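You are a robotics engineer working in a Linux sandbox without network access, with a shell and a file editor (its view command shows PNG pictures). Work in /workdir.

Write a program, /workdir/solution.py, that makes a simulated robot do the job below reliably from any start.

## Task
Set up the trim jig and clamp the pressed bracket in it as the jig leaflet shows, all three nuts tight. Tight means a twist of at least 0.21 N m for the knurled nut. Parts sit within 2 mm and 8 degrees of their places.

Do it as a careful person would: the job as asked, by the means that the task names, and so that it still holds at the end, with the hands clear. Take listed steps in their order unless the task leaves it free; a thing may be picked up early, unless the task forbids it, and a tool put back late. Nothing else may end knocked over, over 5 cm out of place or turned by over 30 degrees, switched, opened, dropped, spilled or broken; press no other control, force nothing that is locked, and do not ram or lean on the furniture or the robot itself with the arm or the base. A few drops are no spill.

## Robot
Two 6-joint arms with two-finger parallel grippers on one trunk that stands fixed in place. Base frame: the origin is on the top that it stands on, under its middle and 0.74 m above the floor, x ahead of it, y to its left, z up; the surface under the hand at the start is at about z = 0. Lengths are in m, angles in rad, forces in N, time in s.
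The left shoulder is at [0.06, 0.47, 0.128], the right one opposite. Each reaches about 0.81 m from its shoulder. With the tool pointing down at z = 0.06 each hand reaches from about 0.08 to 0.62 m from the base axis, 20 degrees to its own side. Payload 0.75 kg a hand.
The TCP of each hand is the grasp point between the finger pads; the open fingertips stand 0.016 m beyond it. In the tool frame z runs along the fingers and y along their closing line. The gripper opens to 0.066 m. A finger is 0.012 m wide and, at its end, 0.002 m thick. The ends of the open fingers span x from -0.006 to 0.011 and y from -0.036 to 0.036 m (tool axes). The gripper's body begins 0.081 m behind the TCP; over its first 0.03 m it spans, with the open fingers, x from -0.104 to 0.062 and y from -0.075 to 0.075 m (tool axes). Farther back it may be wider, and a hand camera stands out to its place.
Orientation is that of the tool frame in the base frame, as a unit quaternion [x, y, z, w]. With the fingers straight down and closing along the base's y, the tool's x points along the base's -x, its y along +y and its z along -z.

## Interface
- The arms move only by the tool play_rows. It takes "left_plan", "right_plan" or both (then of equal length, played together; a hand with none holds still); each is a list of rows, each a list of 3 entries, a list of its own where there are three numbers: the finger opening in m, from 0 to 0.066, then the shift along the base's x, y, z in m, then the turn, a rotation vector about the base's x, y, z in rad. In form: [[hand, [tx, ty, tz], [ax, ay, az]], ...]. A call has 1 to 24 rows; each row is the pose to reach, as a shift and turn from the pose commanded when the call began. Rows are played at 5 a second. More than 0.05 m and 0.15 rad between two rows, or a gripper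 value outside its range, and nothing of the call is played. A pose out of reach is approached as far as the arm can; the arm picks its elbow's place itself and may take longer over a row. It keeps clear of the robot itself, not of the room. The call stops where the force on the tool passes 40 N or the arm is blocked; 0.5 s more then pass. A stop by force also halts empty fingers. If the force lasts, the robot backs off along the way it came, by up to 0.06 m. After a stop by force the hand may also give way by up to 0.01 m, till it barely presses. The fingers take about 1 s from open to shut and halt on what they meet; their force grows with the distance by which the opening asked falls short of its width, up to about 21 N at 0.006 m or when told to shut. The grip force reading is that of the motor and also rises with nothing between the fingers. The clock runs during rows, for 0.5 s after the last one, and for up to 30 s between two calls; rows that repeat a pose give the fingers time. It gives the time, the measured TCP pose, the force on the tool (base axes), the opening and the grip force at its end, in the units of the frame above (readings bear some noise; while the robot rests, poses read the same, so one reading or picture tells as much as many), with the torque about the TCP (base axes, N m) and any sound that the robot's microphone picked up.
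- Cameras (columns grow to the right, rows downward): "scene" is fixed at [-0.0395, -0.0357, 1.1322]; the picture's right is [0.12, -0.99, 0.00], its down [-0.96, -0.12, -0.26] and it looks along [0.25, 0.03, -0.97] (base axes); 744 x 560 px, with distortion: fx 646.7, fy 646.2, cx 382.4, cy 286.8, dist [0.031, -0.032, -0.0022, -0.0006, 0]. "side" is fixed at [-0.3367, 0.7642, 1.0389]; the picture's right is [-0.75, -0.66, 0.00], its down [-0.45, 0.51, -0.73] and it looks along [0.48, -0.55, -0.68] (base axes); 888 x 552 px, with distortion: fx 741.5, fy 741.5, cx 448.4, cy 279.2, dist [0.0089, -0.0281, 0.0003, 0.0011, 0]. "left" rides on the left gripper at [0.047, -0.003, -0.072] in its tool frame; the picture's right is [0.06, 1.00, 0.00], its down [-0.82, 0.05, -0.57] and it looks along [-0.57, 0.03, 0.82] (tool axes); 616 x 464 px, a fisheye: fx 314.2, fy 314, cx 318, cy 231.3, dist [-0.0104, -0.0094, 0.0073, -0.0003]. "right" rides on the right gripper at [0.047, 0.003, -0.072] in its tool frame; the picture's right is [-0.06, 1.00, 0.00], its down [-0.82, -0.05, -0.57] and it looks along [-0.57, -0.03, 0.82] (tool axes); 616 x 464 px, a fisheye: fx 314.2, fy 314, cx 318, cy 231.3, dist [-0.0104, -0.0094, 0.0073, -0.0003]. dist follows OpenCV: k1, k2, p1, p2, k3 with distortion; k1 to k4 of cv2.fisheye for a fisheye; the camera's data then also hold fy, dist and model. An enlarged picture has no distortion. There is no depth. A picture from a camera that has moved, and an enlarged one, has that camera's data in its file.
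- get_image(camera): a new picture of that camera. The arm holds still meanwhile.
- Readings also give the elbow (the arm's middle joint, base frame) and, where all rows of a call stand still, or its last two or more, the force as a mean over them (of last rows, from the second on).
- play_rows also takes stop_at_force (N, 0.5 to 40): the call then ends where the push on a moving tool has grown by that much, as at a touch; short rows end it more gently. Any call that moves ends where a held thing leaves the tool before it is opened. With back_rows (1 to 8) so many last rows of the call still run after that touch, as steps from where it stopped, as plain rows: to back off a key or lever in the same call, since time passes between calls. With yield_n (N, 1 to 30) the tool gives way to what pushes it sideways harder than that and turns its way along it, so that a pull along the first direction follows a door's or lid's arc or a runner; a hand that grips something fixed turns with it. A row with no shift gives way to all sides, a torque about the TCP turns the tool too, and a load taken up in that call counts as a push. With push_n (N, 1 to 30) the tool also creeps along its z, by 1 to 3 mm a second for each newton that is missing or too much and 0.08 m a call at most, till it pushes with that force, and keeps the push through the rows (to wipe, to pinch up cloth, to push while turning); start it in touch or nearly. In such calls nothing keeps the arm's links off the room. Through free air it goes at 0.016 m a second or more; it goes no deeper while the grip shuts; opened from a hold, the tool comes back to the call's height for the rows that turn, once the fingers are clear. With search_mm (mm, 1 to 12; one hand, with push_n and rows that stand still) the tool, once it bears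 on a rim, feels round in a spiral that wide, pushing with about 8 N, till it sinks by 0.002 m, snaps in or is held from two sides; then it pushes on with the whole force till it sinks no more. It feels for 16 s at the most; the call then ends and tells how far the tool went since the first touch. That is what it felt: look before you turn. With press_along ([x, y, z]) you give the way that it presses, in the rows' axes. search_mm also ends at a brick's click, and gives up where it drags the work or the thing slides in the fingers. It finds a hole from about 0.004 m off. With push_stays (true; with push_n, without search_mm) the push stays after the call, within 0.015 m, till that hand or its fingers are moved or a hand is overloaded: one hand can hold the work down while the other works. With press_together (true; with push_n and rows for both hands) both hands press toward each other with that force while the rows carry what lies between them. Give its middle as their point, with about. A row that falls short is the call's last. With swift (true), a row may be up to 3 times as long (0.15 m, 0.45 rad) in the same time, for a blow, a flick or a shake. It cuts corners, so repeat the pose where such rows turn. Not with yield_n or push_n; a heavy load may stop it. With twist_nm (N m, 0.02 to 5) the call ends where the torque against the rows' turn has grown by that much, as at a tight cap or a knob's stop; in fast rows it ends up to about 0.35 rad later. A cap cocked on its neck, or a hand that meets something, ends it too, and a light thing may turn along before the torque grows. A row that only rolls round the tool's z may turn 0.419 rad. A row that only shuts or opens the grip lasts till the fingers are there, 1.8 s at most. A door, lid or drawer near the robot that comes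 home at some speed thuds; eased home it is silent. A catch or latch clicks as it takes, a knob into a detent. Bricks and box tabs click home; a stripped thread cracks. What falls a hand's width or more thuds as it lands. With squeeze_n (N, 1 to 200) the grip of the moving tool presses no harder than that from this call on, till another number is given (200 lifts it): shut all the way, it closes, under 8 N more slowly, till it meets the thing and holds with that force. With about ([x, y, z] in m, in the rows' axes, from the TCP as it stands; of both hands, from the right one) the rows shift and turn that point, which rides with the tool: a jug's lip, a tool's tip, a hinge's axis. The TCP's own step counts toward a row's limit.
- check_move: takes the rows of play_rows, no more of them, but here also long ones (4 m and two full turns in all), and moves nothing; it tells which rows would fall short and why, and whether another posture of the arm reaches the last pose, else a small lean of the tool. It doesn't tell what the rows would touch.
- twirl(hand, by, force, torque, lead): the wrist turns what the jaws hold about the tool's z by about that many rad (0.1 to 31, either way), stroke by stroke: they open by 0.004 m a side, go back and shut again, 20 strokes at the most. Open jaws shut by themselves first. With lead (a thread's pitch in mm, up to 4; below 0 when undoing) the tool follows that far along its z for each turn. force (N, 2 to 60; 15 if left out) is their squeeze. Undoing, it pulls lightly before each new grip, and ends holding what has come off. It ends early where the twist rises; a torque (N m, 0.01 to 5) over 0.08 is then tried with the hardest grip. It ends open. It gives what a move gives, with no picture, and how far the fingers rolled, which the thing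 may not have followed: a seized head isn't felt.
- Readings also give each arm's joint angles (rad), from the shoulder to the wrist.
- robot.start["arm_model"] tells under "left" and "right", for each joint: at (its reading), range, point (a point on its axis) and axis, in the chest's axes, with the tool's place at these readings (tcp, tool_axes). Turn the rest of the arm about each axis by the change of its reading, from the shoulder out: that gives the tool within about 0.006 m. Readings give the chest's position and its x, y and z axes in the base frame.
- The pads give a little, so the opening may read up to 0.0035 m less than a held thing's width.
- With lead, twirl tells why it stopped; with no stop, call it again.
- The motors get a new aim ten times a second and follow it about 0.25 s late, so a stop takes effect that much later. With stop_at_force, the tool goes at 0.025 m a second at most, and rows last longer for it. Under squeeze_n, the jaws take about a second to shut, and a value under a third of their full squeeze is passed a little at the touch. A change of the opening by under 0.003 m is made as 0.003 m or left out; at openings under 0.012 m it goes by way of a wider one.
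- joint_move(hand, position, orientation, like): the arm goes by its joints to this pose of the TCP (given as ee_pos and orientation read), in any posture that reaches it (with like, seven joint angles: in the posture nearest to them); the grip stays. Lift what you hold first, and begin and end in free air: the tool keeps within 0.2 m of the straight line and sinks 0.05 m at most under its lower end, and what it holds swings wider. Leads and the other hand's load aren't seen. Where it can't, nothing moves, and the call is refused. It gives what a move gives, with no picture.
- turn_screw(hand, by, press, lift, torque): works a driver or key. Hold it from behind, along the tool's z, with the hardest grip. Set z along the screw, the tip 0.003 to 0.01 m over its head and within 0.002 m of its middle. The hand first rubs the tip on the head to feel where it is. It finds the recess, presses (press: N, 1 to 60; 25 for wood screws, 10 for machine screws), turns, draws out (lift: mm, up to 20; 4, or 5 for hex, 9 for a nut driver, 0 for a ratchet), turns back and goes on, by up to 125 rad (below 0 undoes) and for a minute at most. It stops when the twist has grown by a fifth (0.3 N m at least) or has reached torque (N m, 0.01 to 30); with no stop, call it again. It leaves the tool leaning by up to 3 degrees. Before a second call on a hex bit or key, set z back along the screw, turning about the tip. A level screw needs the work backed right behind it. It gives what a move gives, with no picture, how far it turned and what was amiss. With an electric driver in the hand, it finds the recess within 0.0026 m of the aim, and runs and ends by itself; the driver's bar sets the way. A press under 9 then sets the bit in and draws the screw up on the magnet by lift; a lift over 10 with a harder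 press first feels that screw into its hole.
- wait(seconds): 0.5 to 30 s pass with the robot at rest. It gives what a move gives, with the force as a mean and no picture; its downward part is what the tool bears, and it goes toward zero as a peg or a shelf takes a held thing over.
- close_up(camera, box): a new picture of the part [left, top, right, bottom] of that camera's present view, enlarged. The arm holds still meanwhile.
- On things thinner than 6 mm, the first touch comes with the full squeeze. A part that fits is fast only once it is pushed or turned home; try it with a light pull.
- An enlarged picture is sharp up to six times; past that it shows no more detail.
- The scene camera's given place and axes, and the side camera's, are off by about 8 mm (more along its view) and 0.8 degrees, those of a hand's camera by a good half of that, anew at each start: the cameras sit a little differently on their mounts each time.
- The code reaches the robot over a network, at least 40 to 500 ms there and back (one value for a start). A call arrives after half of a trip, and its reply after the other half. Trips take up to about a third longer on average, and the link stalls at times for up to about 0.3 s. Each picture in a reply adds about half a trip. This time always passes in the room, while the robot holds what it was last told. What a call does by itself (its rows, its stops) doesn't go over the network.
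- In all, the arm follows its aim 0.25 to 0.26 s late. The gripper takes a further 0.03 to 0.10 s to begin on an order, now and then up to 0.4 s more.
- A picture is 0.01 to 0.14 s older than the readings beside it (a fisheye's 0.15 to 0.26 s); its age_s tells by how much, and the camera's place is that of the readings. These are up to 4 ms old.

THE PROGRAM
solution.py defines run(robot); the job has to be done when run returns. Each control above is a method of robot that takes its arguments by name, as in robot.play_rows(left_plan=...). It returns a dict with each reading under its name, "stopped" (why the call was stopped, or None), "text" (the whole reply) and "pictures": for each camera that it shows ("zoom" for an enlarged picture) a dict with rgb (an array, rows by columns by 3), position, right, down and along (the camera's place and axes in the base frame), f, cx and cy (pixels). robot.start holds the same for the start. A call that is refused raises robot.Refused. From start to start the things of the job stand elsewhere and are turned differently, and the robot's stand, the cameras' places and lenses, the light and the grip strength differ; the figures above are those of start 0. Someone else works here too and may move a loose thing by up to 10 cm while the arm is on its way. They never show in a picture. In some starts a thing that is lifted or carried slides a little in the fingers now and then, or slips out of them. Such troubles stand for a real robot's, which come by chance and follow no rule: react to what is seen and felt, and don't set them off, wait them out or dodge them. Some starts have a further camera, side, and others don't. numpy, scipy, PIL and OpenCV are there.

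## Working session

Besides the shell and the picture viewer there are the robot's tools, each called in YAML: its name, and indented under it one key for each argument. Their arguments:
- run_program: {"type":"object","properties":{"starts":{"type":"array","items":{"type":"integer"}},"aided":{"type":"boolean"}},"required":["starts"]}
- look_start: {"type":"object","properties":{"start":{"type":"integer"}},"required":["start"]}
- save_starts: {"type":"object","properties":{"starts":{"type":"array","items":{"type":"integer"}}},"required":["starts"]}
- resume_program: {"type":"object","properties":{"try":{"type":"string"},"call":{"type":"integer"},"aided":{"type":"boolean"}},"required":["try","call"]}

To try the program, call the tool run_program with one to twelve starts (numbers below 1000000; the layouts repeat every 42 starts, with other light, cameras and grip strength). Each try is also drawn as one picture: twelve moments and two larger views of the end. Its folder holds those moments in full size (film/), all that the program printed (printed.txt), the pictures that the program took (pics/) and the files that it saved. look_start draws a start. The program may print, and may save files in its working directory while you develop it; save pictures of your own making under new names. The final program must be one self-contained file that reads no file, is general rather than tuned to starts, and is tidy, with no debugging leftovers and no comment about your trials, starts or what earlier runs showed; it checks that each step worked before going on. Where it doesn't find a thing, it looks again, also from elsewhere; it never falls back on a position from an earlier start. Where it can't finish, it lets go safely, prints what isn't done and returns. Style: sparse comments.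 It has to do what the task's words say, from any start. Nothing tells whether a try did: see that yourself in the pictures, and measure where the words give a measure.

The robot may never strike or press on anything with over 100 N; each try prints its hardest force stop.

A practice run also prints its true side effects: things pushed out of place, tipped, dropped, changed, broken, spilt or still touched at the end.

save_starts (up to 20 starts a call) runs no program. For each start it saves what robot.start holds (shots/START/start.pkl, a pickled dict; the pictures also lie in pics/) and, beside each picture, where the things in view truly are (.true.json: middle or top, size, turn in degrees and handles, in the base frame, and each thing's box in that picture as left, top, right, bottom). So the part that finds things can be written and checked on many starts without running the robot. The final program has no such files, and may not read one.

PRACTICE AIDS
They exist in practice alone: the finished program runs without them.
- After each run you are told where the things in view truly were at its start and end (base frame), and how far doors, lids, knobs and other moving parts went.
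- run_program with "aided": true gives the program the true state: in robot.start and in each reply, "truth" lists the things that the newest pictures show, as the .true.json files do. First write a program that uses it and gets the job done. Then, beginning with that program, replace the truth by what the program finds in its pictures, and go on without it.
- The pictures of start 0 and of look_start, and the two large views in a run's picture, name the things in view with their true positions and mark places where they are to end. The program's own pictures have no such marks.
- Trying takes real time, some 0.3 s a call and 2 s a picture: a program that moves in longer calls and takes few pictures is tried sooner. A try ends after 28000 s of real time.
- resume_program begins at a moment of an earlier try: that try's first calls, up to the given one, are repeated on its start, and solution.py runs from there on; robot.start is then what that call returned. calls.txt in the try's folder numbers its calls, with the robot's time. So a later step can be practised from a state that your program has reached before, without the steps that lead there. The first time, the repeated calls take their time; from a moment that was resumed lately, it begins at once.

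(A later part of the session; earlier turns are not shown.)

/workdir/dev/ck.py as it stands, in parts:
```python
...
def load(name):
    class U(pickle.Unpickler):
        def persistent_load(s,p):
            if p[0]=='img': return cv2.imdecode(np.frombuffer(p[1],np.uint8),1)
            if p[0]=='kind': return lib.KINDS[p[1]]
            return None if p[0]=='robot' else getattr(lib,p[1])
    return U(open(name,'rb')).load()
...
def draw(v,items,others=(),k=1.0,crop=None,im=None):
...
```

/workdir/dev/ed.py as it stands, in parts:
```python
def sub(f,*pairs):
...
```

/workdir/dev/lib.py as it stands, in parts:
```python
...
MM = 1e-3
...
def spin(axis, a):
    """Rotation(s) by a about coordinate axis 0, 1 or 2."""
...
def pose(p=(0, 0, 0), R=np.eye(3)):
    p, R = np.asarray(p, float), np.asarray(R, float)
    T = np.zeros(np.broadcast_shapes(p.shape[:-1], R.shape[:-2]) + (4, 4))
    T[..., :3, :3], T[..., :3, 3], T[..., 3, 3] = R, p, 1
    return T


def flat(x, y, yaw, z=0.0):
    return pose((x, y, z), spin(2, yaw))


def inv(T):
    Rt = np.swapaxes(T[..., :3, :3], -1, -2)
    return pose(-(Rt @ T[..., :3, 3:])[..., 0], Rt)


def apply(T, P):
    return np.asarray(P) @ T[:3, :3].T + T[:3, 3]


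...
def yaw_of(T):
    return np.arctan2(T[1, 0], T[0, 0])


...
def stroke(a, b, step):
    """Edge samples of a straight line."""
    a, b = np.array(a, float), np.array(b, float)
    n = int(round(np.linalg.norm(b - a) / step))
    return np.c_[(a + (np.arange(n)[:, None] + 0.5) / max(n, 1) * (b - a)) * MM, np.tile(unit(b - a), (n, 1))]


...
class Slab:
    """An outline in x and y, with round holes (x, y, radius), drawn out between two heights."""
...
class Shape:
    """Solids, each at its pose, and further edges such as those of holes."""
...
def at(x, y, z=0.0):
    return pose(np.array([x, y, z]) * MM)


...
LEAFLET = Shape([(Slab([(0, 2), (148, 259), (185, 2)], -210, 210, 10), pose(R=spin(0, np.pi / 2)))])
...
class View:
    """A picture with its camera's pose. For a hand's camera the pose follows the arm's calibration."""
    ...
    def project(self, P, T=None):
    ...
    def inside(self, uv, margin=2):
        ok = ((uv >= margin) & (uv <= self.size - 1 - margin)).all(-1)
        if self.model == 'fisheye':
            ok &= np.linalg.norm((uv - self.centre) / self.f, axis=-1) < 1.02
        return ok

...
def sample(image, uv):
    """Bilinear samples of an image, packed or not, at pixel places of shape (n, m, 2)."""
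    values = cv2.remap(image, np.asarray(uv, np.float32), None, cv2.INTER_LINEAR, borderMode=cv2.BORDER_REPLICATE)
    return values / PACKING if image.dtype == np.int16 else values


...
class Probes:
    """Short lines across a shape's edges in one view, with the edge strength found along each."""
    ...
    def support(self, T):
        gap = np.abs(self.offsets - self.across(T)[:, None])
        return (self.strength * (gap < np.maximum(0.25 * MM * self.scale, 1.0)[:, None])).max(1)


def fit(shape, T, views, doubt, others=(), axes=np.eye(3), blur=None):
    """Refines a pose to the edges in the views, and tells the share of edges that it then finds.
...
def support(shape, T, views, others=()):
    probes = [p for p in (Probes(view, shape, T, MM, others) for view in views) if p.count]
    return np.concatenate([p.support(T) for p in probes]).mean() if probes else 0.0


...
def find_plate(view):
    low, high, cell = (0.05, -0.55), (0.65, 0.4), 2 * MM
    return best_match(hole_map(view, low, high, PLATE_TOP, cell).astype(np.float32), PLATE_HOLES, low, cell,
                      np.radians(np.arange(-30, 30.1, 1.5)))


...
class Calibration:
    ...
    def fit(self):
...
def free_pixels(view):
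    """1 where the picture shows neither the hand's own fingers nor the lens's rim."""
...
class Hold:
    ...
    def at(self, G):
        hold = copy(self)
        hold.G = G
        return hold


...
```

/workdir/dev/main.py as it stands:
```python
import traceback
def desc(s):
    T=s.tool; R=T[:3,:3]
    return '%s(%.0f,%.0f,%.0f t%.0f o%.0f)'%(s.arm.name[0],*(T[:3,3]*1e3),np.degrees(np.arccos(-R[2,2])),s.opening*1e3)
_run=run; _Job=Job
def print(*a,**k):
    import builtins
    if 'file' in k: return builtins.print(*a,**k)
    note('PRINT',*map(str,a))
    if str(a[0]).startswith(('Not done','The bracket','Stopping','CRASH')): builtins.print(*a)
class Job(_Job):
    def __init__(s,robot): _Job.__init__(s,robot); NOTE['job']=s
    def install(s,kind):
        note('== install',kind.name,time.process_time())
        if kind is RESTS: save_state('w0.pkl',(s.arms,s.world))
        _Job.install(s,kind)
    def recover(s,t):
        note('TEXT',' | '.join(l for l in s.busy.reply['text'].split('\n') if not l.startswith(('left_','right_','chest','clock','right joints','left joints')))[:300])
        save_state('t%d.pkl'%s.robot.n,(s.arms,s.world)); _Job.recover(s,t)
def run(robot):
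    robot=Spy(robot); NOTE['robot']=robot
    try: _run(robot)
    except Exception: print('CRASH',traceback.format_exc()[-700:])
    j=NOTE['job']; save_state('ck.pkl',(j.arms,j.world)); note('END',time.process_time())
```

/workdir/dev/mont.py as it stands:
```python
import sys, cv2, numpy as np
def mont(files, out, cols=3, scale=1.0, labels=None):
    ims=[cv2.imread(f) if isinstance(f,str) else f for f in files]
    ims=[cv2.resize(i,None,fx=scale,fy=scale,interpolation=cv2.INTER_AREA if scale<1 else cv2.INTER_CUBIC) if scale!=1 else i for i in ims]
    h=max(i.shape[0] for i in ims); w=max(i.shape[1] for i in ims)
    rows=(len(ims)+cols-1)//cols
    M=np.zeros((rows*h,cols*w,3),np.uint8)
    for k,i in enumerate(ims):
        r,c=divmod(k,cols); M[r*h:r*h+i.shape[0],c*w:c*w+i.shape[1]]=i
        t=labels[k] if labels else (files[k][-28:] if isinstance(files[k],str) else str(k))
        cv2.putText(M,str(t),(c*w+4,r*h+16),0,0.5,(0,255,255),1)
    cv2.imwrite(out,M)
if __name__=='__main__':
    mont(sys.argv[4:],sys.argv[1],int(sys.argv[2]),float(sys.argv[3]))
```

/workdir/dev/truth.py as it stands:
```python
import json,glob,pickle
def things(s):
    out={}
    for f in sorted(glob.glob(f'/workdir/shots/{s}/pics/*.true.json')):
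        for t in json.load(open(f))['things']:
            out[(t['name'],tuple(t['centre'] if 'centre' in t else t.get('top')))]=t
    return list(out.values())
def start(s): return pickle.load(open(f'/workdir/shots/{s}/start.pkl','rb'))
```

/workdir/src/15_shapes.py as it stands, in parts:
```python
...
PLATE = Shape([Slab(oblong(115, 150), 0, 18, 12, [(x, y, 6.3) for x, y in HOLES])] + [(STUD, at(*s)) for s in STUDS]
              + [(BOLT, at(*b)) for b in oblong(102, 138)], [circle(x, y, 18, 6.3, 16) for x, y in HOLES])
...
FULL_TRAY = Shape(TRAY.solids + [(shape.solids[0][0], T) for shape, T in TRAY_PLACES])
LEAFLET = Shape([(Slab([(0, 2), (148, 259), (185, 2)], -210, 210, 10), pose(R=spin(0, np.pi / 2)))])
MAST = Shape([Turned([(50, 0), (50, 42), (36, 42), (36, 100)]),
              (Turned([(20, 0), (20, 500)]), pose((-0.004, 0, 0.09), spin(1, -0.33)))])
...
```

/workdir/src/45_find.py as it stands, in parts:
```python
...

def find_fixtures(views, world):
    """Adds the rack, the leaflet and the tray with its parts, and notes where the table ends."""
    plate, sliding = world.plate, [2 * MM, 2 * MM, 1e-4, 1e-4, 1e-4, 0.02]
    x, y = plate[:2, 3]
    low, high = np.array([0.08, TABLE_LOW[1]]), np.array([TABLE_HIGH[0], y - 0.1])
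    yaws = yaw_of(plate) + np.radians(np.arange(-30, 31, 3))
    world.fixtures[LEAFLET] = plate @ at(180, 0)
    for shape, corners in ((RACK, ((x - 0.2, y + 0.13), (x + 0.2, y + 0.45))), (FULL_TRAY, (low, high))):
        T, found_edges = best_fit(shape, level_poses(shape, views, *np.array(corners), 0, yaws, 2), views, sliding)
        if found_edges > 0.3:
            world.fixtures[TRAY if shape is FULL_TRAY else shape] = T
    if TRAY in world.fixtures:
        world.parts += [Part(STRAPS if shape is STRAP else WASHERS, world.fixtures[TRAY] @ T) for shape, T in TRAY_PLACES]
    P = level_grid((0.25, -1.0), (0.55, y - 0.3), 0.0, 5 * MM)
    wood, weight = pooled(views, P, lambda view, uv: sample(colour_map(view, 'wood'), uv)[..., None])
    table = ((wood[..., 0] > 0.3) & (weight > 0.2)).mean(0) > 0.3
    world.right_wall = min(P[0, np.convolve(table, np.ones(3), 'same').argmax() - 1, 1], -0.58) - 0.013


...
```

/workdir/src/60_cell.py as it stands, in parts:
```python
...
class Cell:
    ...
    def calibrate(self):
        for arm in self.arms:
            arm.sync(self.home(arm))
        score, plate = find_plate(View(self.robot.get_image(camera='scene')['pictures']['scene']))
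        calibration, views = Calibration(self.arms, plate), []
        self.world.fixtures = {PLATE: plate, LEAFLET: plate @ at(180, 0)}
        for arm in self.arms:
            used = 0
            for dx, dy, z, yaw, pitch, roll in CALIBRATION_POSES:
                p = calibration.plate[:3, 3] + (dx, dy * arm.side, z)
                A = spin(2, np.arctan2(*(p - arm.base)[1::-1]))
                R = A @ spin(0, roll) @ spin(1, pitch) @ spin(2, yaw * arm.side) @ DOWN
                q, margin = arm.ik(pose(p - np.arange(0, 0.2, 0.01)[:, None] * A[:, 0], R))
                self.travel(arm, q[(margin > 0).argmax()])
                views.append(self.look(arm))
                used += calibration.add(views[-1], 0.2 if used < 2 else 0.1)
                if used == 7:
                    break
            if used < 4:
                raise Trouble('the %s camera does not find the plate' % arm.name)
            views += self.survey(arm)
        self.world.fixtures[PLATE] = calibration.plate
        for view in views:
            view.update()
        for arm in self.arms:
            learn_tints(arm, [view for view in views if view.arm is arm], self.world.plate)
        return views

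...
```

View /tmp/m.png

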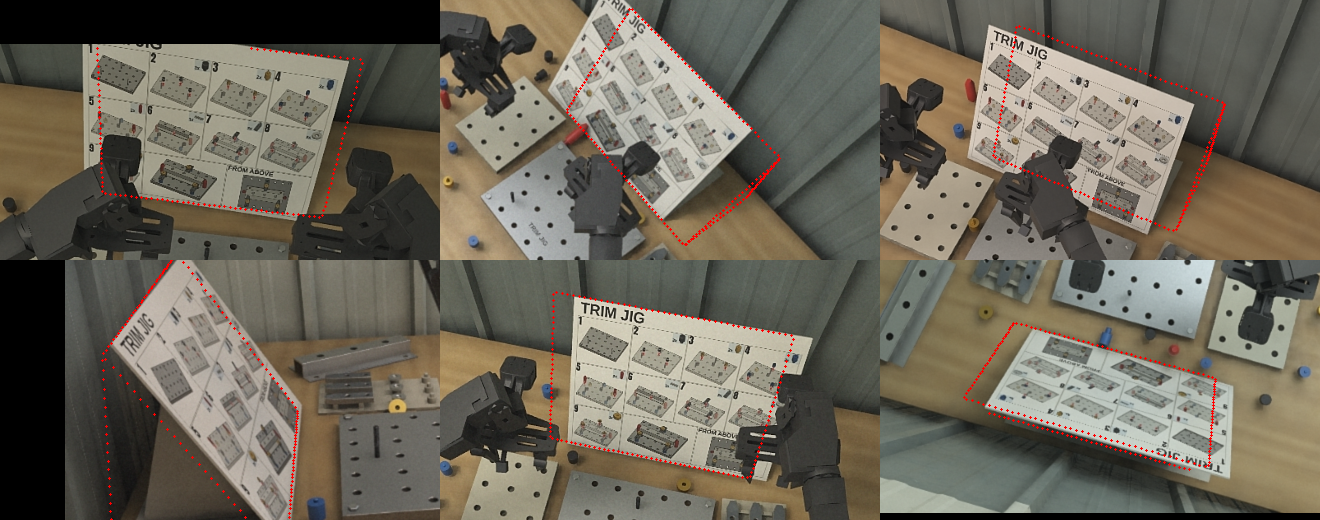

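```bash
cd /workdir/dev; cat > l2.py <<'E'
from ck import *
import time,sys
SHEET = Shape(LEAFLET.solids, [stroke(a, b, 8) for a,b in (((0,-210,2),(0,210,2)),((0,-210,2),(148,-210,259)),((0,210,2),(148,210,259)),((148,-210,259),(148,210,259)))], True)
ims=[]
for s in (0,1,2,3,5,8,19,20,24,31,37):
    c,views,sc,tr=load(f'../data/s{s}.pkl')
    plate=c.world.plate if hasattr(c,'world') else c.plate
    for v in views: v.cache={}
    t=time.process_time()
    res=[]
    for y in np.arange(-100,101,5):
        T=plate@at(180,y)
        res.append((support(SHEET,T,views),y))
    res.sort(reverse=True)
    T,f=max((fit(SHEET,plate@at(180,y),views,[4*MM,4*MM,1e-4,1e-4,1e-4,0.02]) for _,y in res[:2]),key=lambda f:f[1])
    D=inv(plate)@T
    print(s,len(views),[(round(a,2),b) for a,b in res[:4]],D[:2,3]*1e3,np.degrees(yaw_of(D)).round(1),round(f,2),round(time.process_time()-t,1))
    best=sorted(views,key=lambda v:-Probes(v,SHEET,T,0.001,()).count)[:2]
    ims+=[cv2.resize(draw(v,[(SHEET,T)]),None,fx=.5,fy=.5,interpolation=cv2.INTER_AREA) for v in best]
ims+=[ims[0]*0]*2
cv2.imwrite('/tmp/m.png',np.vstack([np.hstack(ims[i:i+6]) for i in (0,6,12,18)]))
E
python3 l2.py
```

```text
0 36 [(np.float32(0.25), np.int64(30)), (np.float32(0.2), np.int64(-80)), (np.float32(0.2), np.int64(-75)), (np.float32(0.19), np.int64(-100))] [178.69  33.93] -2.3 0.64 2.2
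1 36 [(np.float32(0.43), np.int64(5)), (np.float32(0.43), np.int64(-5)), (np.float32(0.42), np.int64(0)), (np.float32(0.39), np.int64(-10))] [179.25  -0.33] -0.0 0.61 2.5
2 36 [(np.float32(0.21), np.int64(15)), (np.float32(0.2), np.int64(10)), (np.float32(0.17), np.int64(0)), (np.float32(0.17), np.int64(20))] [174.97  12.82] -0.7 0.64 2.2
3 36 [(np.float32(0.15), np.int64(20)), (np.float32(0.14), np.int64(30)), (np.float32(0.14), np.int64(50)), (np.float32(0.14), np.int64(60))] [174.89  30.41] -1.6 0.37 2.2
5 36 [(np.float32(0.4), np.int64(-5)), (np.float32(0.4), np.int64(5)), (np.float32(0.36), np.int64(0)), (np.float32(0.36), np.int64(10))] [179.55  -1.23] -0.4 0.59 2.3
8 36 [(np.float32(0.11), np.int64(30)), (np.float32(0.11), np.int64(45)), (np.float32(0.11), np.int64(-5)), (np.float32(0.11), np.int64(-20))] [174.59  33.02] -1.2 0.23 2.2
19 36 [(np.float32(0.49), np.int64(5)), (np.float32(0.47), np.int64(0)), (np.float32(0.45), np.int64(-5)), (np.float32(0.43), np.int64(10))] [179.71  -0.79] -0.2 0.68 2.4
20 36 [(np.float32(0.37), np.int64(-20)), (np.float32(0.35), np.int64(-25)), (np.float32(0.34), np.int64(-100)), (np.float32(0.33), np.int64(-30))] [180.84 -19.76] -0.6 0.68 2.3
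24 37 [(np.float32(0.5), np.int64(0)), (np.float32(0.48), np.int64(5)), (np.float32(0.47), np.int64(-5)), (np.float32(0.45), np.int64(-10))] [179.59  -0.43] -0.1 0.63 2.3
31 36 [(np.float32(0.21), np.int64(-15)), (np.float32(0.2), np.int64(-10)), (np.float32(0.18), np.int64(-95)), (np.float32(0.18), np.int64(-80))] [182.74 -11.54] -1.4 0.68 2.2
37 36 [(np.float32(0.5), np.int64(5)), (np.float32(0.49), np.int64(0)), (np.float32(0.48), np.int64(-5)), (np.float32(0.46), np.int64(-10))] [179.59   0.04] 0.0 0.66 2.3
```

```bash
cd /workdir/dev; cat ed.py; cat > l2.py <<'E'
from ck import *
import time,sys
SILLS = Shape(LEAFLET.solids, [stroke((x, -140, z), (x, 140, z), 10) for x, z in ((0, 2), (148, 259))], True)
SIDES = Shape(LEAFLET.solids, [stroke((0, y, 2), (148, y, 259), 10) for y in (-210, 210)], True)
SHEET = Shape(LEAFLET.solids, [SILLS.marks,SIDES.marks],True)
ims=[]
for s in (0,1,2,3,5,8,19,20,24,31,37):
    c,views,sc,tr=load(f'../data/s{s}.pkl')
    plate=c.world.plate if hasattr(c,'world') else c.plate
    for v in views: v.cache={}
    t=time.process_time()
    doubt=[4*MM,1e-4,1e-4,1e-4,1e-4,0.02]
    fits=[fit(SILLS,plate@at(x,0)@flat(0,0,yaw),views,doubt) for x in (165,175,185,195) for yaw in (-0.04,0,0.04)]
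    T,f0=max(fits,key=lambda f:f[1])
    res=sorted([(float(support(SIDES,T@at(0,y),views)),int(y)) for y in np.arange(-111,112,3)],reverse=True)
    T,f=fit(SHEET,T@at(0,res[0][1]),views,[2*MM,2*MM,1e-4,1e-4,1e-4,0.01])
    D=inv(plate)@T
    print(s,np.round([f[1] for f in fits],1),[(round(a,2),b) for a,b in res[:4]],D[:2,3]*1e3,np.degrees(yaw_of(D)).round(1),round(f,2),round(time.process_time()-t,1))
    best=sorted(views,key=lambda v:-Probes(v,SHEET,T,0.001,()).count)[:2]
    ims+=[cv2.resize(draw(v,[(SHEET,T)]),None,fx=.5,fy=.5,interpolation=cv2.INTER_AREA) for v in best]
ims+=[ims[0]*0]*2
cv2.imwrite('/tmp/m.png',np.vstack([np.hstack(ims[i:i+6]) for i in (0,6,12,18)]))
E
python3 l2.py
```

```text
def sub(f,*pairs):
    f='/workdir/src/'+f
    s=open(f).read()
    for a,b in pairs:
        if isinstance(a,tuple): a=s[s.index(a[0]):s.index(a[1],s.index(a[0])) if a[1] else None]
        assert s.count(a)==1,(f,a,s.count(a))
        s=s.replace(a,b)
    open(f,'w').write(s)
0 [0.7 0.8 0.8 0.8 0.7 0.8 0.7 0.5 0.4 0.3 0.3 0.3] [(0.25, 33), (0.24, 30), (0.22, 24), (0.19, 21)] [179.63  40.96] -2.7 0.59 3.8
1 [0.7 0.7 0.7 0.7 0.7 0.7 0.7 0.7 0.7 0.3 0.3 0.3] [(0.25, 3), (0.2, 9), (0.17, 0), (0.15, -3)] [179.48  -0.75] -0.4 0.6 3.7
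2 [0.7 0.7 0.7 0.7 0.7 0.6 0.4 0.4 0.4 0.3 0.3 0.2] [(0.25, 21), (0.21, 9), (0.17, 18), (0.16, 12)] [175.9   19.34] -1.3 0.51 3.8
3 [0.7 0.7 0.7 0.7 0.7 0.7 0.3 0.3 0.3 0.2 0.2 0.2] [(0.26, 33), (0.24, 42), (0.17, 30), (0.16, 39)] [168.99  28.62] 0.5 0.58 3.9
5 [0.7 0.7 0.7 0.6 0.7 0.6 0.6 0.7 0.7 0.3 0.3 0.3] [(0.28, 0), (0.23, 9), (0.19, 12), (0.16, 3)] [179.79  -1.06] -0.7 0.57 3.9
8 [0.8 0.7 0.8 0.3 0.3 0.3 0.2 0.2 0.2 0.1 0.2 0.2] [(0.25, 3), (0.18, 9), (0.17, 6), (0.15, -3)] [158.33   6.63] -0.3 0.6 3.5
19 [0.8 0.8 0.8 0.8 0.7 0.7 0.7 0.7 0.8 0.3 0.3 0.3] [(0.25, 9), (0.23, 3), (0.22, 0), (0.17, 12)] [180.17   7.18] -0.4 0.55 3.5
20 [0.8 0.8 0.8 0.8 0.8 0.8 0.8 0.8 0.8 0.3 0.3 0.3] [(0.27, -21), (0.23, -15), (0.21, -24), (0.18, -18)] [180.89 -19.8 ] -0.9 0.64 3.5
24 [0.7 0.8 0.8 0.7 0.7 0.7 0.7 0.7 0.7 0.3 0.3 0.3] [(0.23, -6), (0.2, -3), (0.18, -9), (0.17, 3)] [179.79  -0.81] -0.5 0.58 3.6
31 [0.4 0.2 0.7 0.7 0.7 0.8 0.7 0.7 0.7 0.3 0.3 0.4] [(0.28, -18), (0.22, -9), (0.2, -12), (0.16, -21)] [182.82 -11.47] -1.6 0.62 3.5
37 [0.8 0.8 0.8 0.8 0.8 0.8 0.8 0.8 0.8 0.3 0.3 0.3] [(0.2, 9), (0.2, -3), (0.19, 3), (0.16, -105)] [180.41   7.39] -0.3 0.53 3.5
```

View /tmp/m.png

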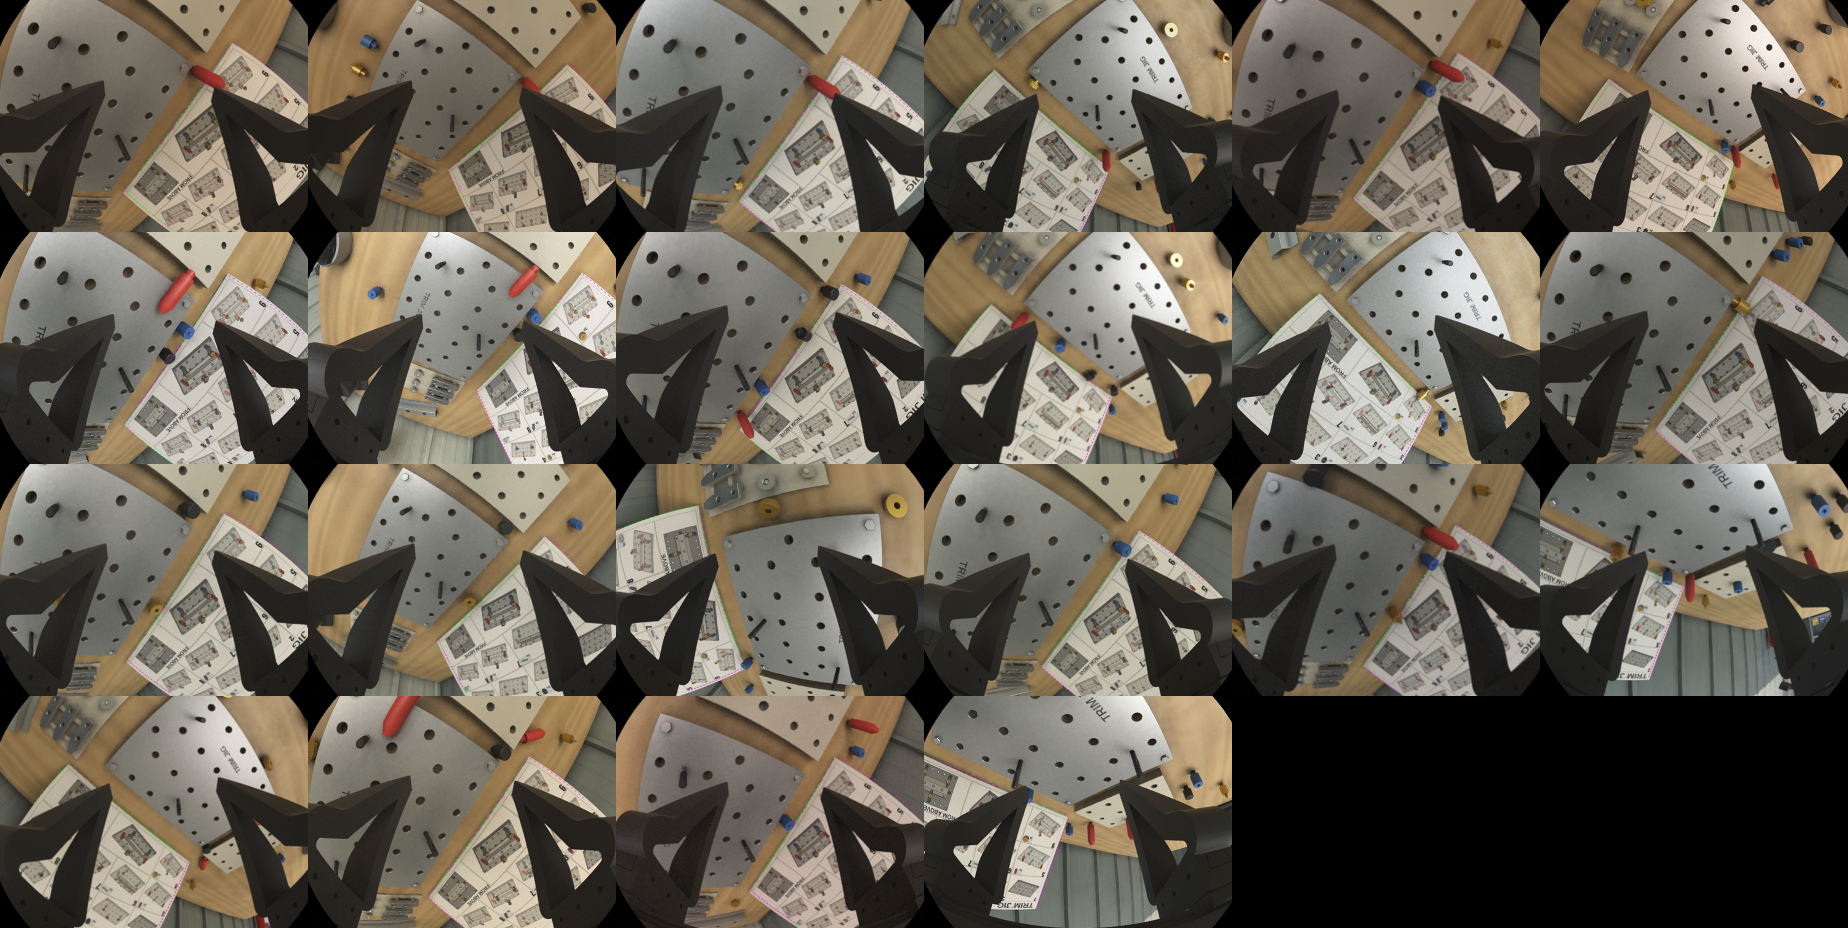

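```bash
cd /workdir/dev; cat > l3.py <<'E'
from ck import *
import time,sys
def mk(w,xt,zt=259):
    body=[(Slab([(0, 2), (xt, zt), (185, 2)], -w, w, 10), pose(R=spin(0, np.pi / 2)))]
    return Shape(body,[stroke((0,-w,2),(0,w,2),10)]+[stroke((0, y, 2), (xt, y, zt), 10) for y in (-w, w)],True)
D={1:(179.5,0),20:(180.9,-20),24:(179.8,-0.8),5:(179.8,-1)}
data={s:load(f'../data/s{s}.pkl') for s in (1,20)}
for w in (198,200,202,204,206):
  for xt in (140,148,156):
    S=mk(w,xt); out=[]
    for s,(c,views,sc,tr) in data.items():
        plate=c.world.plate if hasattr(c,'world') else c.plate
        for v in views: v.cache={k:x for k,x in v.cache.items() if k=='grain' or (k=='smooth' and x.dtype==np.int16)}
        T,f=fit(S,plate@at(*D[s]),views,[3*MM,3*MM,1e-4,1e-4,1e-4,0.01]); d=inv(plate)@T
        out+=[round(float(f),2),(d[:2,3]*1e3).round(1),np.degrees(yaw_of(d)).round(1)]
    print(w,xt,*out)
E
python3 l3.py
```

```text
198 140 0.51 [179.9  -1.5] -0.2 0.62 [181.2 -20.7] -0.5
198 148 0.52 [179.9  -2.8] -0.1 0.64 [181.1 -21.3] -0.6
198 156 0.51 [179.8  -2.9] -0.1 0.6 [181.1 -21.8] -0.5
200 140 0.54 [179.9  -0.3] -0.1 0.65 [181.2 -19.3] -0.5
200 148 0.53 [179.8  -0.8] -0.1 0.63 [181.  -19.1] -0.5
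200 156 0.52 [179.8  -1. ] -0.1 0.6 [181.1 -19.9] -0.5
202 140 0.52 [179.9  -0.6] -0.1 0.62 [181.2 -19.4] -0.5
202 148 0.53 [179.9  -0.8] -0.1 0.64 [181.1 -19.9] -0.4
202 156 0.53 [179.8  -1.1] -0.1 0.63 [181.1 -20.4] -0.5
204 140 0.57 [179.6   5.9] 0.0 0.58 [181.2 -21.6] -0.5
204 148 0.53 [180.    3.7] -0.2 0.6 [181.4 -18.8] -0.5
204 156 0.54 [179.9   3. ] -0.2 0.61 [181.3 -18.4] -0.5
206 140 0.63 [179.7   4.6] 0.1 0.71 [181.1 -23.8] -0.6
206 148 0.58 [179.4   5. ] 0.2 0.66 [180.8 -24.1] -0.6
206 156 0.51 [179.9   2.5] -0.1 0.57 [181.2 -21.6] -0.4
```

```bash
cd /workdir/dev; cat > l3.py <<'E'
from ck import *
c,views,sc,tr=load('../data/s1.pkl')
plate=c.world.plate if hasattr(c,'world') else c.plate
for v in views: v.cache={}
T=plate@at(179.8,0)
ims=[]
u=np.arange(-20,320,1.0); y=np.arange(-240,240,1.0)
a=np.arctan2(257,148)
P=np.stack(np.broadcast_arrays(u[::-1,None]*np.cos(a),-y[None],2+u[::-1,None]*np.sin(a)),-1)*1e-3
W=apply(T,P)
sc_=[(v.inside(v.project(W))*sample(free_pixels(v),v.project(W))).mean() for v in views]
for i in np.argsort(sc_)[::-1][[0,1,2,3,5,7]]:
    v=views[i]; im=np.ascontiguousarray(sample(v.rgb,v.project(W))[:,:,::-1])
    for yy in (-210,-200,200,210): im[::3,240+yy]=(0,0,255)
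    for uu in (0,297): im[319-uu,::3]=(0,0,255)
    ims.append(im)
cv2.imwrite('/tmp/m.png',np.vstack([np.hstack(ims[:3]),np.hstack(ims[3:])]))
E
python3 l3.py
```

```text
(no output)
```

View /tmp/m.png

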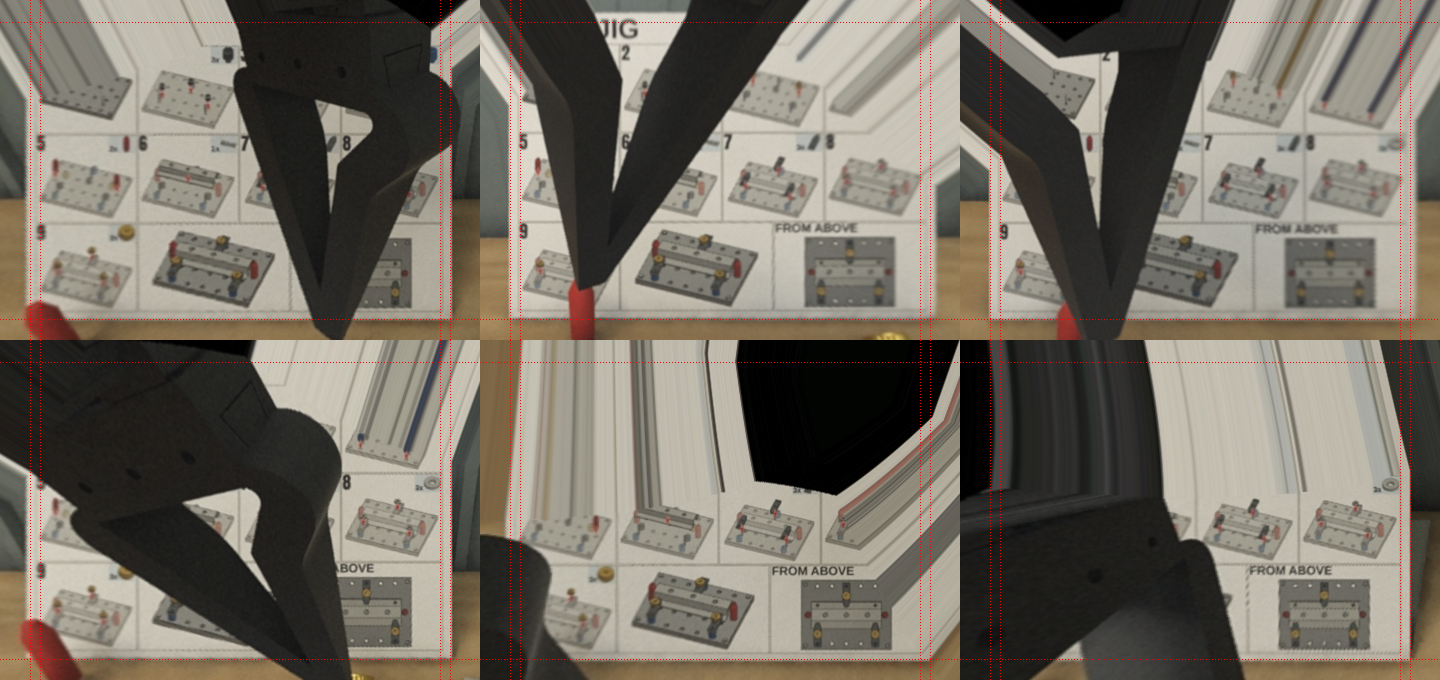

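```bash
cd /workdir/dev; cat > l3.py <<'E'
from ck import *
import time,sys
def mk(w,xt,zt=262):
    body=[(Slab([(0, 2), (xt, zt), (185, 2)], -w, w, 10), pose(R=spin(0, np.pi / 2)))]
    return Shape(body,[stroke((0,-w,2),(0,w,2),10)]+[stroke((0, y, 2), (xt, y, zt), 10) for y in (-w, w)],True)
D={1:(179.5,0),20:(180.9,-20),24:(179.8,-0.8),5:(179.8,-1)}
data={s:load(f'../data/s{s}.pkl') for s in (1,20)}
for w in (209,210,211,212):
  for xt in (134,138,142,146):
    S=mk(w,xt); out=[]
    for s,(c,views,sc,tr) in data.items():
        plate=c.world.plate if hasattr(c,'world') else c.plate
        for v in views: v.cache={k:x for k,x in v.cache.items() if k=='grain' or (k=='smooth' and x.dtype==np.int16)}
        T,f=fit(S,plate@at(*D[s]),views,[2*MM,2*MM,1e-4,1e-4,1e-4,0.01]); d=inv(plate)@T
        out+=[round(float(f),2),(d[:2,3]*1e3).round(1),np.degrees(yaw_of(d)).round(1)]
    print(w,xt,*out)
E
python3 l3.py
```

```text
209 134 0.62 [179.8  -0.6] -0.1 0.7 [181.1 -19.6] -0.5
209 138 0.62 [179.7  -0.8] -0.1 0.7 [181.  -19.6] -0.5
209 142 0.61 [179.7  -1. ] -0.1 0.68 [180.9 -19.6] -0.5
209 146 0.58 [179.8  -1.5] -0.3 0.62 [181.  -17.4] -0.2
210 134 0.69 [179.8  -0.2] -0.1 0.77 [181.1 -19. ] -0.5
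210 138 0.69 [179.7  -0.2] -0.1 0.75 [181. -19.] -0.5
210 142 0.66 [179.5  -0.2] -0.0 0.74 [180.8 -19. ] -0.5
210 146 0.66 [179.3  -0.3] -0.0 0.69 [180.6 -19. ] -0.4
211 134 0.67 [179.9  -0.1] -0.1 0.74 [181.2 -18.9] -0.5
211 138 0.69 [179.7  -0.1] -0.1 0.77 [181.1 -19. ] -0.5
211 142 0.67 [179.6  -0.1] -0.0 0.79 [180.9 -19. ] -0.4
211 146 0.7 [179.3  -0.1] -0.0 0.77 [180.6 -19.1] -0.4
212 134 0.61 [180.    0.4] -0.1 0.69 [181.3 -18.5] -0.5
212 138 0.64 [179.9   0.5] -0.1 0.7 [181.3 -19.2] -0.4
212 142 0.65 [179.8   0.6] -0.2 0.7 [181.1 -19.3] -0.4
212 146 0.65 [179.6   0.7] -0.2 0.73 [180.9 -19.2] -0.4
```

```bash
cd /workdir/dev; python3 - <<'E'
from ed import sub
sub('15_shapes.py',("LEAFLET = Shape([(Slab([(0, 2), (148, 259), (185, 2)], -210, 210, 10), pose(R=spin(0, np.pi / 2)))])\n",
"""LEAFLET, LEAFLET_RANGE = (Shape([(Slab([(x, 2), (x + 142, 262), (185, 2)], -y, y), pose(R=spin(0, np.pi / 2)))])
                          for x, y in ((0, 211), (-25, 290)))
LEAFLET_FOOT = Shape(LEAFLET.solids, [stroke((0, -140, 2), (0, 140, 2), 10)], True)
LEAFLET_RIM = Shape(LEAFLET.solids, [stroke((0, y, 2), (142, y, 262), 10) for y in (-211, 211)] + [LEAFLET_FOOT.marks], True)
"""))
sub('45_find.py',("def find_fixtures(views, world):","""def find_leaflet(views, near):
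    \"\"\"The leaflet's pose and its support: first by its foot, then by its sides.\"\"\"
    guesses = [near @ flat(x * MM, 0, yaw) for x in range(-35, 26, 10) for yaw in (-0.04, 0.04)]
    foot, _ = max((fit(LEAFLET_FOOT, T, views, [4 * MM] + [1e-4] * 4 + [0.03]) for T in guesses), key=lambda f: f[1])
    slid = max((foot @ at(0, y) for y in range(-110, 111, 2)), key=lambda T: support(LEAFLET_RIM, T, views))
    return fit(LEAFLET_RIM, slid, views, [2 * MM, 2 * MM, 1e-4, 1e-4, 1e-4, 0.01])


def find_fixtures(views, world):"""),
("    world.fixtures[LEAFLET] = plate @ at(180, 0)\n","""    T, found_edges = find_leaflet(views, world.fixtures[LEAFLET_RANGE])
    if found_edges > 0.45:
        world.fixtures[LEAFLET] = T
        del world.fixtures[LEAFLET_RANGE]
"""))
sub('60_cell.py',("{PLATE: plate, LEAFLET: plate @ at(180, 0)}","{PLATE: plate, LEAFLET_RANGE: plate @ at(180, 0)}"))
E
cd ..; python3 dev/build.py dev/devlog.py dev/main.py; cd dev; cat > l2.py <<'E'
from ck import *
import time,sys
for s in (0,1,2,3,5,8,19,20,24,31,37):
    c,views,sc,tr=load(f'../data/s{s}.pkl')
    plate=c.world.plate if hasattr(c,'world') else c.plate
    for v in views: v.cache={}
    t=time.process_time()
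    T,f=find_leaflet(views,plate@at(180,0))
    D=inv(plate)@T
    print(s,D[:2,3]*1e3,np.degrees(yaw_of(D)).round(1),round(f,2),round(time.process_time()-t,1))
E
python3 l2.py
```

```text
2145 lines
0 [178.7  33.2] -2.5 0.75 4.8
1 [179.54  -0.11] -0.0 0.71 5.1
2 [175.04  12.26] -1.1 0.68 5.0
3 [168.69  29.53] 1.0 0.71 4.9
5 [179.4    0.01] -0.0 0.7 5.0
8 [158.21   7.5 ] 0.1 0.73 5.0
19 [179.68  -0.06] -0.0 0.76 4.9
20 [180.75 -19.02] -0.5 0.79 4.7
24 [179.68  -0.  ] -0.1 0.71 4.6
31 [182.67 -10.7 ] -1.1 0.75 4.9
37 [179.76   0.18] -0.1 0.71 4.8
```

```bash
cd /workdir/dev; cat > l4.py <<'E'
from ck import *
import truth
out=[]
for s in range(42):
    st=truth.start(s); v=View(st['pictures']['scene'])
    sc,plate=find_plate(v)
    T,f=find_leaflet([v],plate@at(180,0)); D=inv(plate)@T
    out.append('%d: p(%.0f,%.0f,%.0f) l(%.0f,%.0f,%.0f) %.2f'%(s,*(plate[:2,3]*1e3),np.degrees(yaw_of(plate)),*(D[:2,3]*1e3),np.degrees(yaw_of(D)),f))
for i in range(0,42,3): print(' | '.join(out[i:i+3]))
E
python3 l4.py
```

```text
0: p(330,-26,0) l(177,34,-3) 0.84 | 1: p(332,-32,0) l(179,1,0) 0.71 | 2: p(320,-40,0) l(173,14,-2) 0.63
3: p(334,-38,0) l(169,29,0) 0.87 | 4: p(330,-48,0) l(177,-0,-0) 0.86 | 5: p(348,-72,0) l(177,-3,-0) 0.78
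6: p(334,-36,0) l(171,-25,-2) 0.44 | 7: p(344,-38,0) l(178,73,-0) 0.80 | 8: p(350,-48,0) l(157,7,-0) 0.84
9: p(322,-84,0) l(181,-2,-2) 0.55 | 10: p(292,-50,0) l(179,4,0) 0.62 | 11: p(334,-52,0) l(180,-11,0) 0.83
12: p(320,-142,2) l(177,-2,-0) 0.49 | 13: p(332,-52,0) l(178,-1,-0) 0.73 | 14: p(350,-148,0) l(152,51,-1) 0.73
15: p(346,-56,0) l(186,13,-0) 0.87 | 16: p(328,-42,0) l(179,-7,-1) 0.67 | 17: p(328,-50,0) l(206,3,-0) 0.38
18: p(340,-72,0) l(180,-1,-0) 0.80 | 19: p(346,-72,0) l(180,-0,-1) 0.71 | 20: p(332,-34,0) l(176,-14,-0) 0.61
21: p(314,-100,0) l(173,-2,1) 0.71 | 22: p(264,-94,0) l(180,1,0) 0.75 | 23: p(348,-38,0) l(178,-3,0) 0.60
24: p(338,-162,0) l(179,-1,-0) 0.75 | 25: p(334,-52,0) l(169,-18,-0) 0.77 | 26: p(336,-60,0) l(177,-1,1) 0.81
27: p(218,-42,0) l(174,13,-0) 0.81 | 28: p(320,-152,0) l(179,-39,1) 0.65 | 29: p(350,-38,0) l(182,-0,1) 0.56
30: p(338,-106,0) l(168,26,-4) 0.59 | 31: p(330,-42,0) l(184,-9,-1) 0.62 | 32: p(346,-142,0) l(184,-5,0) 0.72
33: p(296,-152,0) l(184,38,-1) 0.70 | 34: p(320,-252,0) l(179,0,-0) 0.82 | 35: p(326,-36,0) l(182,0,-1) 0.79
36: p(344,-60,0) l(179,-3,0) 0.78 | 37: p(334,-148,0) l(182,-4,2) 0.56 | 38: p(340,-160,0) l(180,-3,1) 0.79
39: p(330,-32,0) l(178,-32,-1) 0.90 | 40: p(364,-60,0) l(192,2,-0) 0.61 | 41: p(338,-52,0) l(173,11,-1) 0.87
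```

```bash
cd /workdir; ls dev; cat dev/x9.py; cat runs/037_start0/log.txt | tail -40; cat dev/sum.py
```

```text
a.py
a2.py
build.py
cal6.pkl
calfit.py
calfit2.py
calfit3.py
calfit4.py
camlib.py
ck.py
devlog.py
ed.py
fr.py
k2.py
kin.py
kinds.py
l1.py
l2.py
l3.py
l4.py
lib.py
m1.py
m10.py
m11.py
m12.py
m13.py
m14.py
m15.py
m16.py
m17.py
m18.py
m19.py
m2.py
m20.py
m21.py
m22.py
m23.py
m3.py
m4.py
m5.py
m6.py
m7.py
m8.py
m9.py
main.py
mont.py
o1.txt
o2.txt
plot.py
pnp0.py
sum.py
sum.sh
t1.py
t2.py
truth.py
up1.py
vload.py
x0.py
x1.py
x2.py
x3.py
x4.py
x5.py
x6.py
x7.py
x8.py
x9.py
def run(robot):
    robot=Spy(robot); NOTE['robot']=robot; robot.n=455
    arms,W=load_state('/workdir/runs/036_start0/ck.pkl',robot)
    h=Handler.__new__(Handler); h.robot,h.arms,h.world,h.busy=robot,arms,W,arms[1]
    robot.start=pickle.load(open('/workdir/shots/0/start.pkl','rb'))
    arm=arms[1]; arm.read(robot.wait(seconds=0.5)); arm.opening=0.0405; arm.sync(arm.q)
    nut=min([p for p in W.parts if p.kind is NUTS],key=lambda p:np.linalg.norm(p.middle-arm.tool[:3,3]))
    for p in list(W.parts):
        if p.kind is NUTS and p is not nut: W.parts.remove(p)
    p=nut.T[:3,3].copy()
    def stance(x,z,roll):
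        facing=flat(*p[:2],np.arctan2(*(p-arm.base)[1::-1]),p[2]); q=arm.ik(facing@Hold((0,0,11.5),(0,z),0,27.5).G)[0]; q[5]=roll
        return arm.fk(q)@pose((-x*MM,0,0))
    def yaw():
        h.zoom(arm,apply(nut.T,NUTS.skin)); t=robot.truth; t=t['things'] if isinstance(t,dict) else t
        t=[x for x in t if 'nut' in x['name'] and np.hypot(*(np.array(x['centre'][:2])-p[:2]))<0.02]
        return t[0]['yaw'] if t else np.nan
    def go(x,z,roll):
        arm.grip(0.0405); arm.follow(arm.line(above(arm.tool)),rest=2); T=stance(x,z,roll)
        arm.follow([arm.ik(above(T))[0]],rest=2); arm.follow(arm.line(shifted(T,1.5*MM*Z)),rest=2); arm.settle(T,across=0.8*MM,along=1.2*MM,lean=0.03,tries=6)
        arm.grip(0.0); note('GO',x,z,roll,(arm.miss(T,(0,0,0))[:3]@T[:3,:3])/MM,arm.width/MM,arm.reply['right_finger_force'],yaw())
    def steps(ss,pics=False):
        q5=arm.q[5]; out=[]; T=arm.tool
        for s in ss:
            arm.roll(q5+s); out.append((arm.q[5]-q5,arm.torque[2],arm.width/MM,np.linalg.norm(arm.miss(T,(0,0,0))[:2])/MM)+((yaw(),) if pics else ()))
        note('steps','\n',np.array(out).T,yaw())
    try:
        note('y0',yaw(),nut.seat,p)
        go(3,4,0.0); steps(-np.arange(0.15,1.3,0.15),True)
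        go(3,4,-0.6); steps(np.arange(0.1,1.85,0.1),True)
        for x,z in ((0,6.5),(0,3),(3.5,6.5),(3.5,3),(1.5,3)):
            go(x,z,-0.5); steps(np.arange(0.08,1.0,0.08))
    except Exception: note(traceback.format_exc()[-900:])
 [26.   26.   26.   26.   26.   26.   26.   26.  ]
 [ 0.38  0.55  0.78  0.79  0.97  1.23  1.5   1.66]
 [  nan   nan   nan   nan   nan   nan   nan   nan]] nan
490 GO 3 4 -0.6 [-0.56  0.27 -0.87] 26.0 21.3 nan
527 steps 
 [[ 0.09  0.2   0.29  0.39  0.49  0.6   0.69  0.79  0.89  0.98  1.08  1.18  1.27  1.38  1.48  1.59  1.68  1.79]
 [ 0.02  0.08  0.02  0.04  0.05  0.06  0.09  0.12  0.13  0.18  0.19  0.27  0.31  0.25  0.29  0.18  0.12  0.08]
 [26.   26.   26.   26.   26.   26.   26.   26.   26.   26.   26.   26.   26.2  26.5  26.9  27.1  26.9  26.5 ]
 [ 0.76  0.96  1.28  1.51  1.72  2.01  2.19  2.46  2.72  2.85  3.01  3.23  3.48  3.83  3.16  3.66  4.2   4.81]
 [  nan   nan   nan   nan   nan   nan   nan   nan   nan   nan   nan   nan   nan   nan   nan   nan   nan   nan]] nan
537 GO 0 6.5 -0.5 [ 0.09  0.63 -0.04] 26.2 21.0 nan
550 steps 
 [[ 0.05  0.14  0.22  0.3   0.38  0.47  0.55  0.62  0.7   0.77  0.85  0.93]
 [ 0.35  0.32  0.38  0.2   0.22  0.1   0.14  0.21  0.3   0.34  0.37  0.4 ]
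 [26.5  26.9  26.9  26.7  26.2  26.   26.   26.   26.5  26.9  26.9  26.9 ]
 [ 0.37  1.29  1.62  2.88  3.44  2.41  1.72  0.85  0.37  0.51  1.18  1.8 ]] nan
562 GO 0 3 -0.5 [1.55 0.32 0.33] 26.0 20.5 nan
575 steps 
 [[ 0.05  0.13  0.21  0.29  0.38  0.46  0.54  0.63  0.7   0.78  0.85  0.94]
 [ 0.32  0.37  0.35  0.4   0.2   0.28  0.28  0.04  0.13  0.25  0.31  0.12]
 [26.   26.5  26.7  26.9  26.5  26.   25.8  26.   26.   26.   26.5  26.5 ]
 [ 0.67  1.4   2.46  3.13  4.4   4.95  5.85  5.55  4.54  3.84  3.08  3.71]] nan
587 GO 3.5 6.5 -0.5 [1.07 0.29 0.79] 26.2 21.1 nan
600 steps 
 [[ 0.06  0.13  0.21  0.3   0.38  0.46  0.55  0.63  0.7   0.77  0.85  0.94]
 [ 0.29  0.34  0.27  0.22  0.19  0.17  0.07 -0.02  0.33  0.41  0.3   0.24]
 [26.2  26.5  26.9  27.1  27.1  27.1  26.7  26.2  26.2  26.5  26.9  27.1 ]
 [ 0.74  1.05  1.5   1.86  2.04  2.33  2.69  3.09  3.3   3.51  3.55  3.88]] nan
610 GO 3.5 3 -0.5 [-0.58  0.25 -0.37] 26.2 20.8 nan
623 steps 
 [[ 0.07  0.13  0.21  0.3   0.38  0.46  0.55  0.63  0.71  0.77  0.85  0.94]
 [ 0.15  0.39  0.28  0.24  0.2   0.17  0.1   0.    0.22  0.33  0.29  0.24]
 [26.   26.2  26.7  26.9  26.9  26.9  26.7  26.2  26.   26.2  26.7  26.9 ]
 [ 0.85  1.01  1.35  1.47  1.62  2.03  2.29  2.56  2.74  2.95  3.4   3.95]] nan
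632 GO 1.5 3 -0.5 [ 0.6   0.08 -0.43] 26.2 21.3 nan
645 steps 
 [[ 0.07  0.13  0.2   0.29  0.37  0.46  0.56  0.64  0.71  0.78  0.85  0.93]
 [ 0.15  0.36  0.48  0.46  0.41  0.33 -0.06  0.    0.05  0.2   0.4   0.39]
 [26.   26.   26.2  26.7  26.9  26.9  26.5  26.2  26.   26.   26.2  26.7 ]
 [ 0.64  0.8   1.45  2.18  3.25  4.29  4.33  3.29  2.51  1.9   1.77  1.94]] nan
import sys,re,numpy as np
def nums(l): return [float(x) for x in re.findall(r'-?\d+\.?\d*(?:e-?\d+)?',l)]
for d in sys.argv[1:]:
    L=open(d+'/log.txt').read().splitlines(); print('##',d,L[-1]); cur=''; low={}
    for l in L:
        w=l.split(); n,k=w[0],w[1]; v=nums(l)[1:]
        if k=='--': cur=l
        show=k in('replanned',) or (k=='PRINT' and 'clamped' not in l) or (k=='TROUBLE' and 'stopped' in l) or (k=='TEXT' and len(w)>2)
        if k in('relocate','held','fixture'):
            low[k]=min(low.get(k,1),v[0] if v[0]>0.3 else 1)
            if k!='fixture' and (0.25<v[0]<0.48 or (k=='held' and (v[0]<0.48 or np.abs(v[1:4]).max()>2.5 or np.abs(v[4:7]).max()>3))): show=True
            if k=='fixture' and np.abs(v[1:4]).max()>2: show=True
        if k=='settled' and (v[-1] or v[-2]): show=True
        if k=='pushed' and np.abs(v[:3]).max()>2.3: show=True
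        if k=='landed' and np.abs(v[:3]).max()>5: show=True
        if k=='tighten': low.setdefault('t',[]).append(sorted(v)[-2])
        if k=='find' and v[0]<1.18: show=True
        if show:
            if cur: print('  ',cur[:90]); cur=''
            print('    ',re.sub(r'\s+',' ',l)[:150])
    print('  ',low)
```

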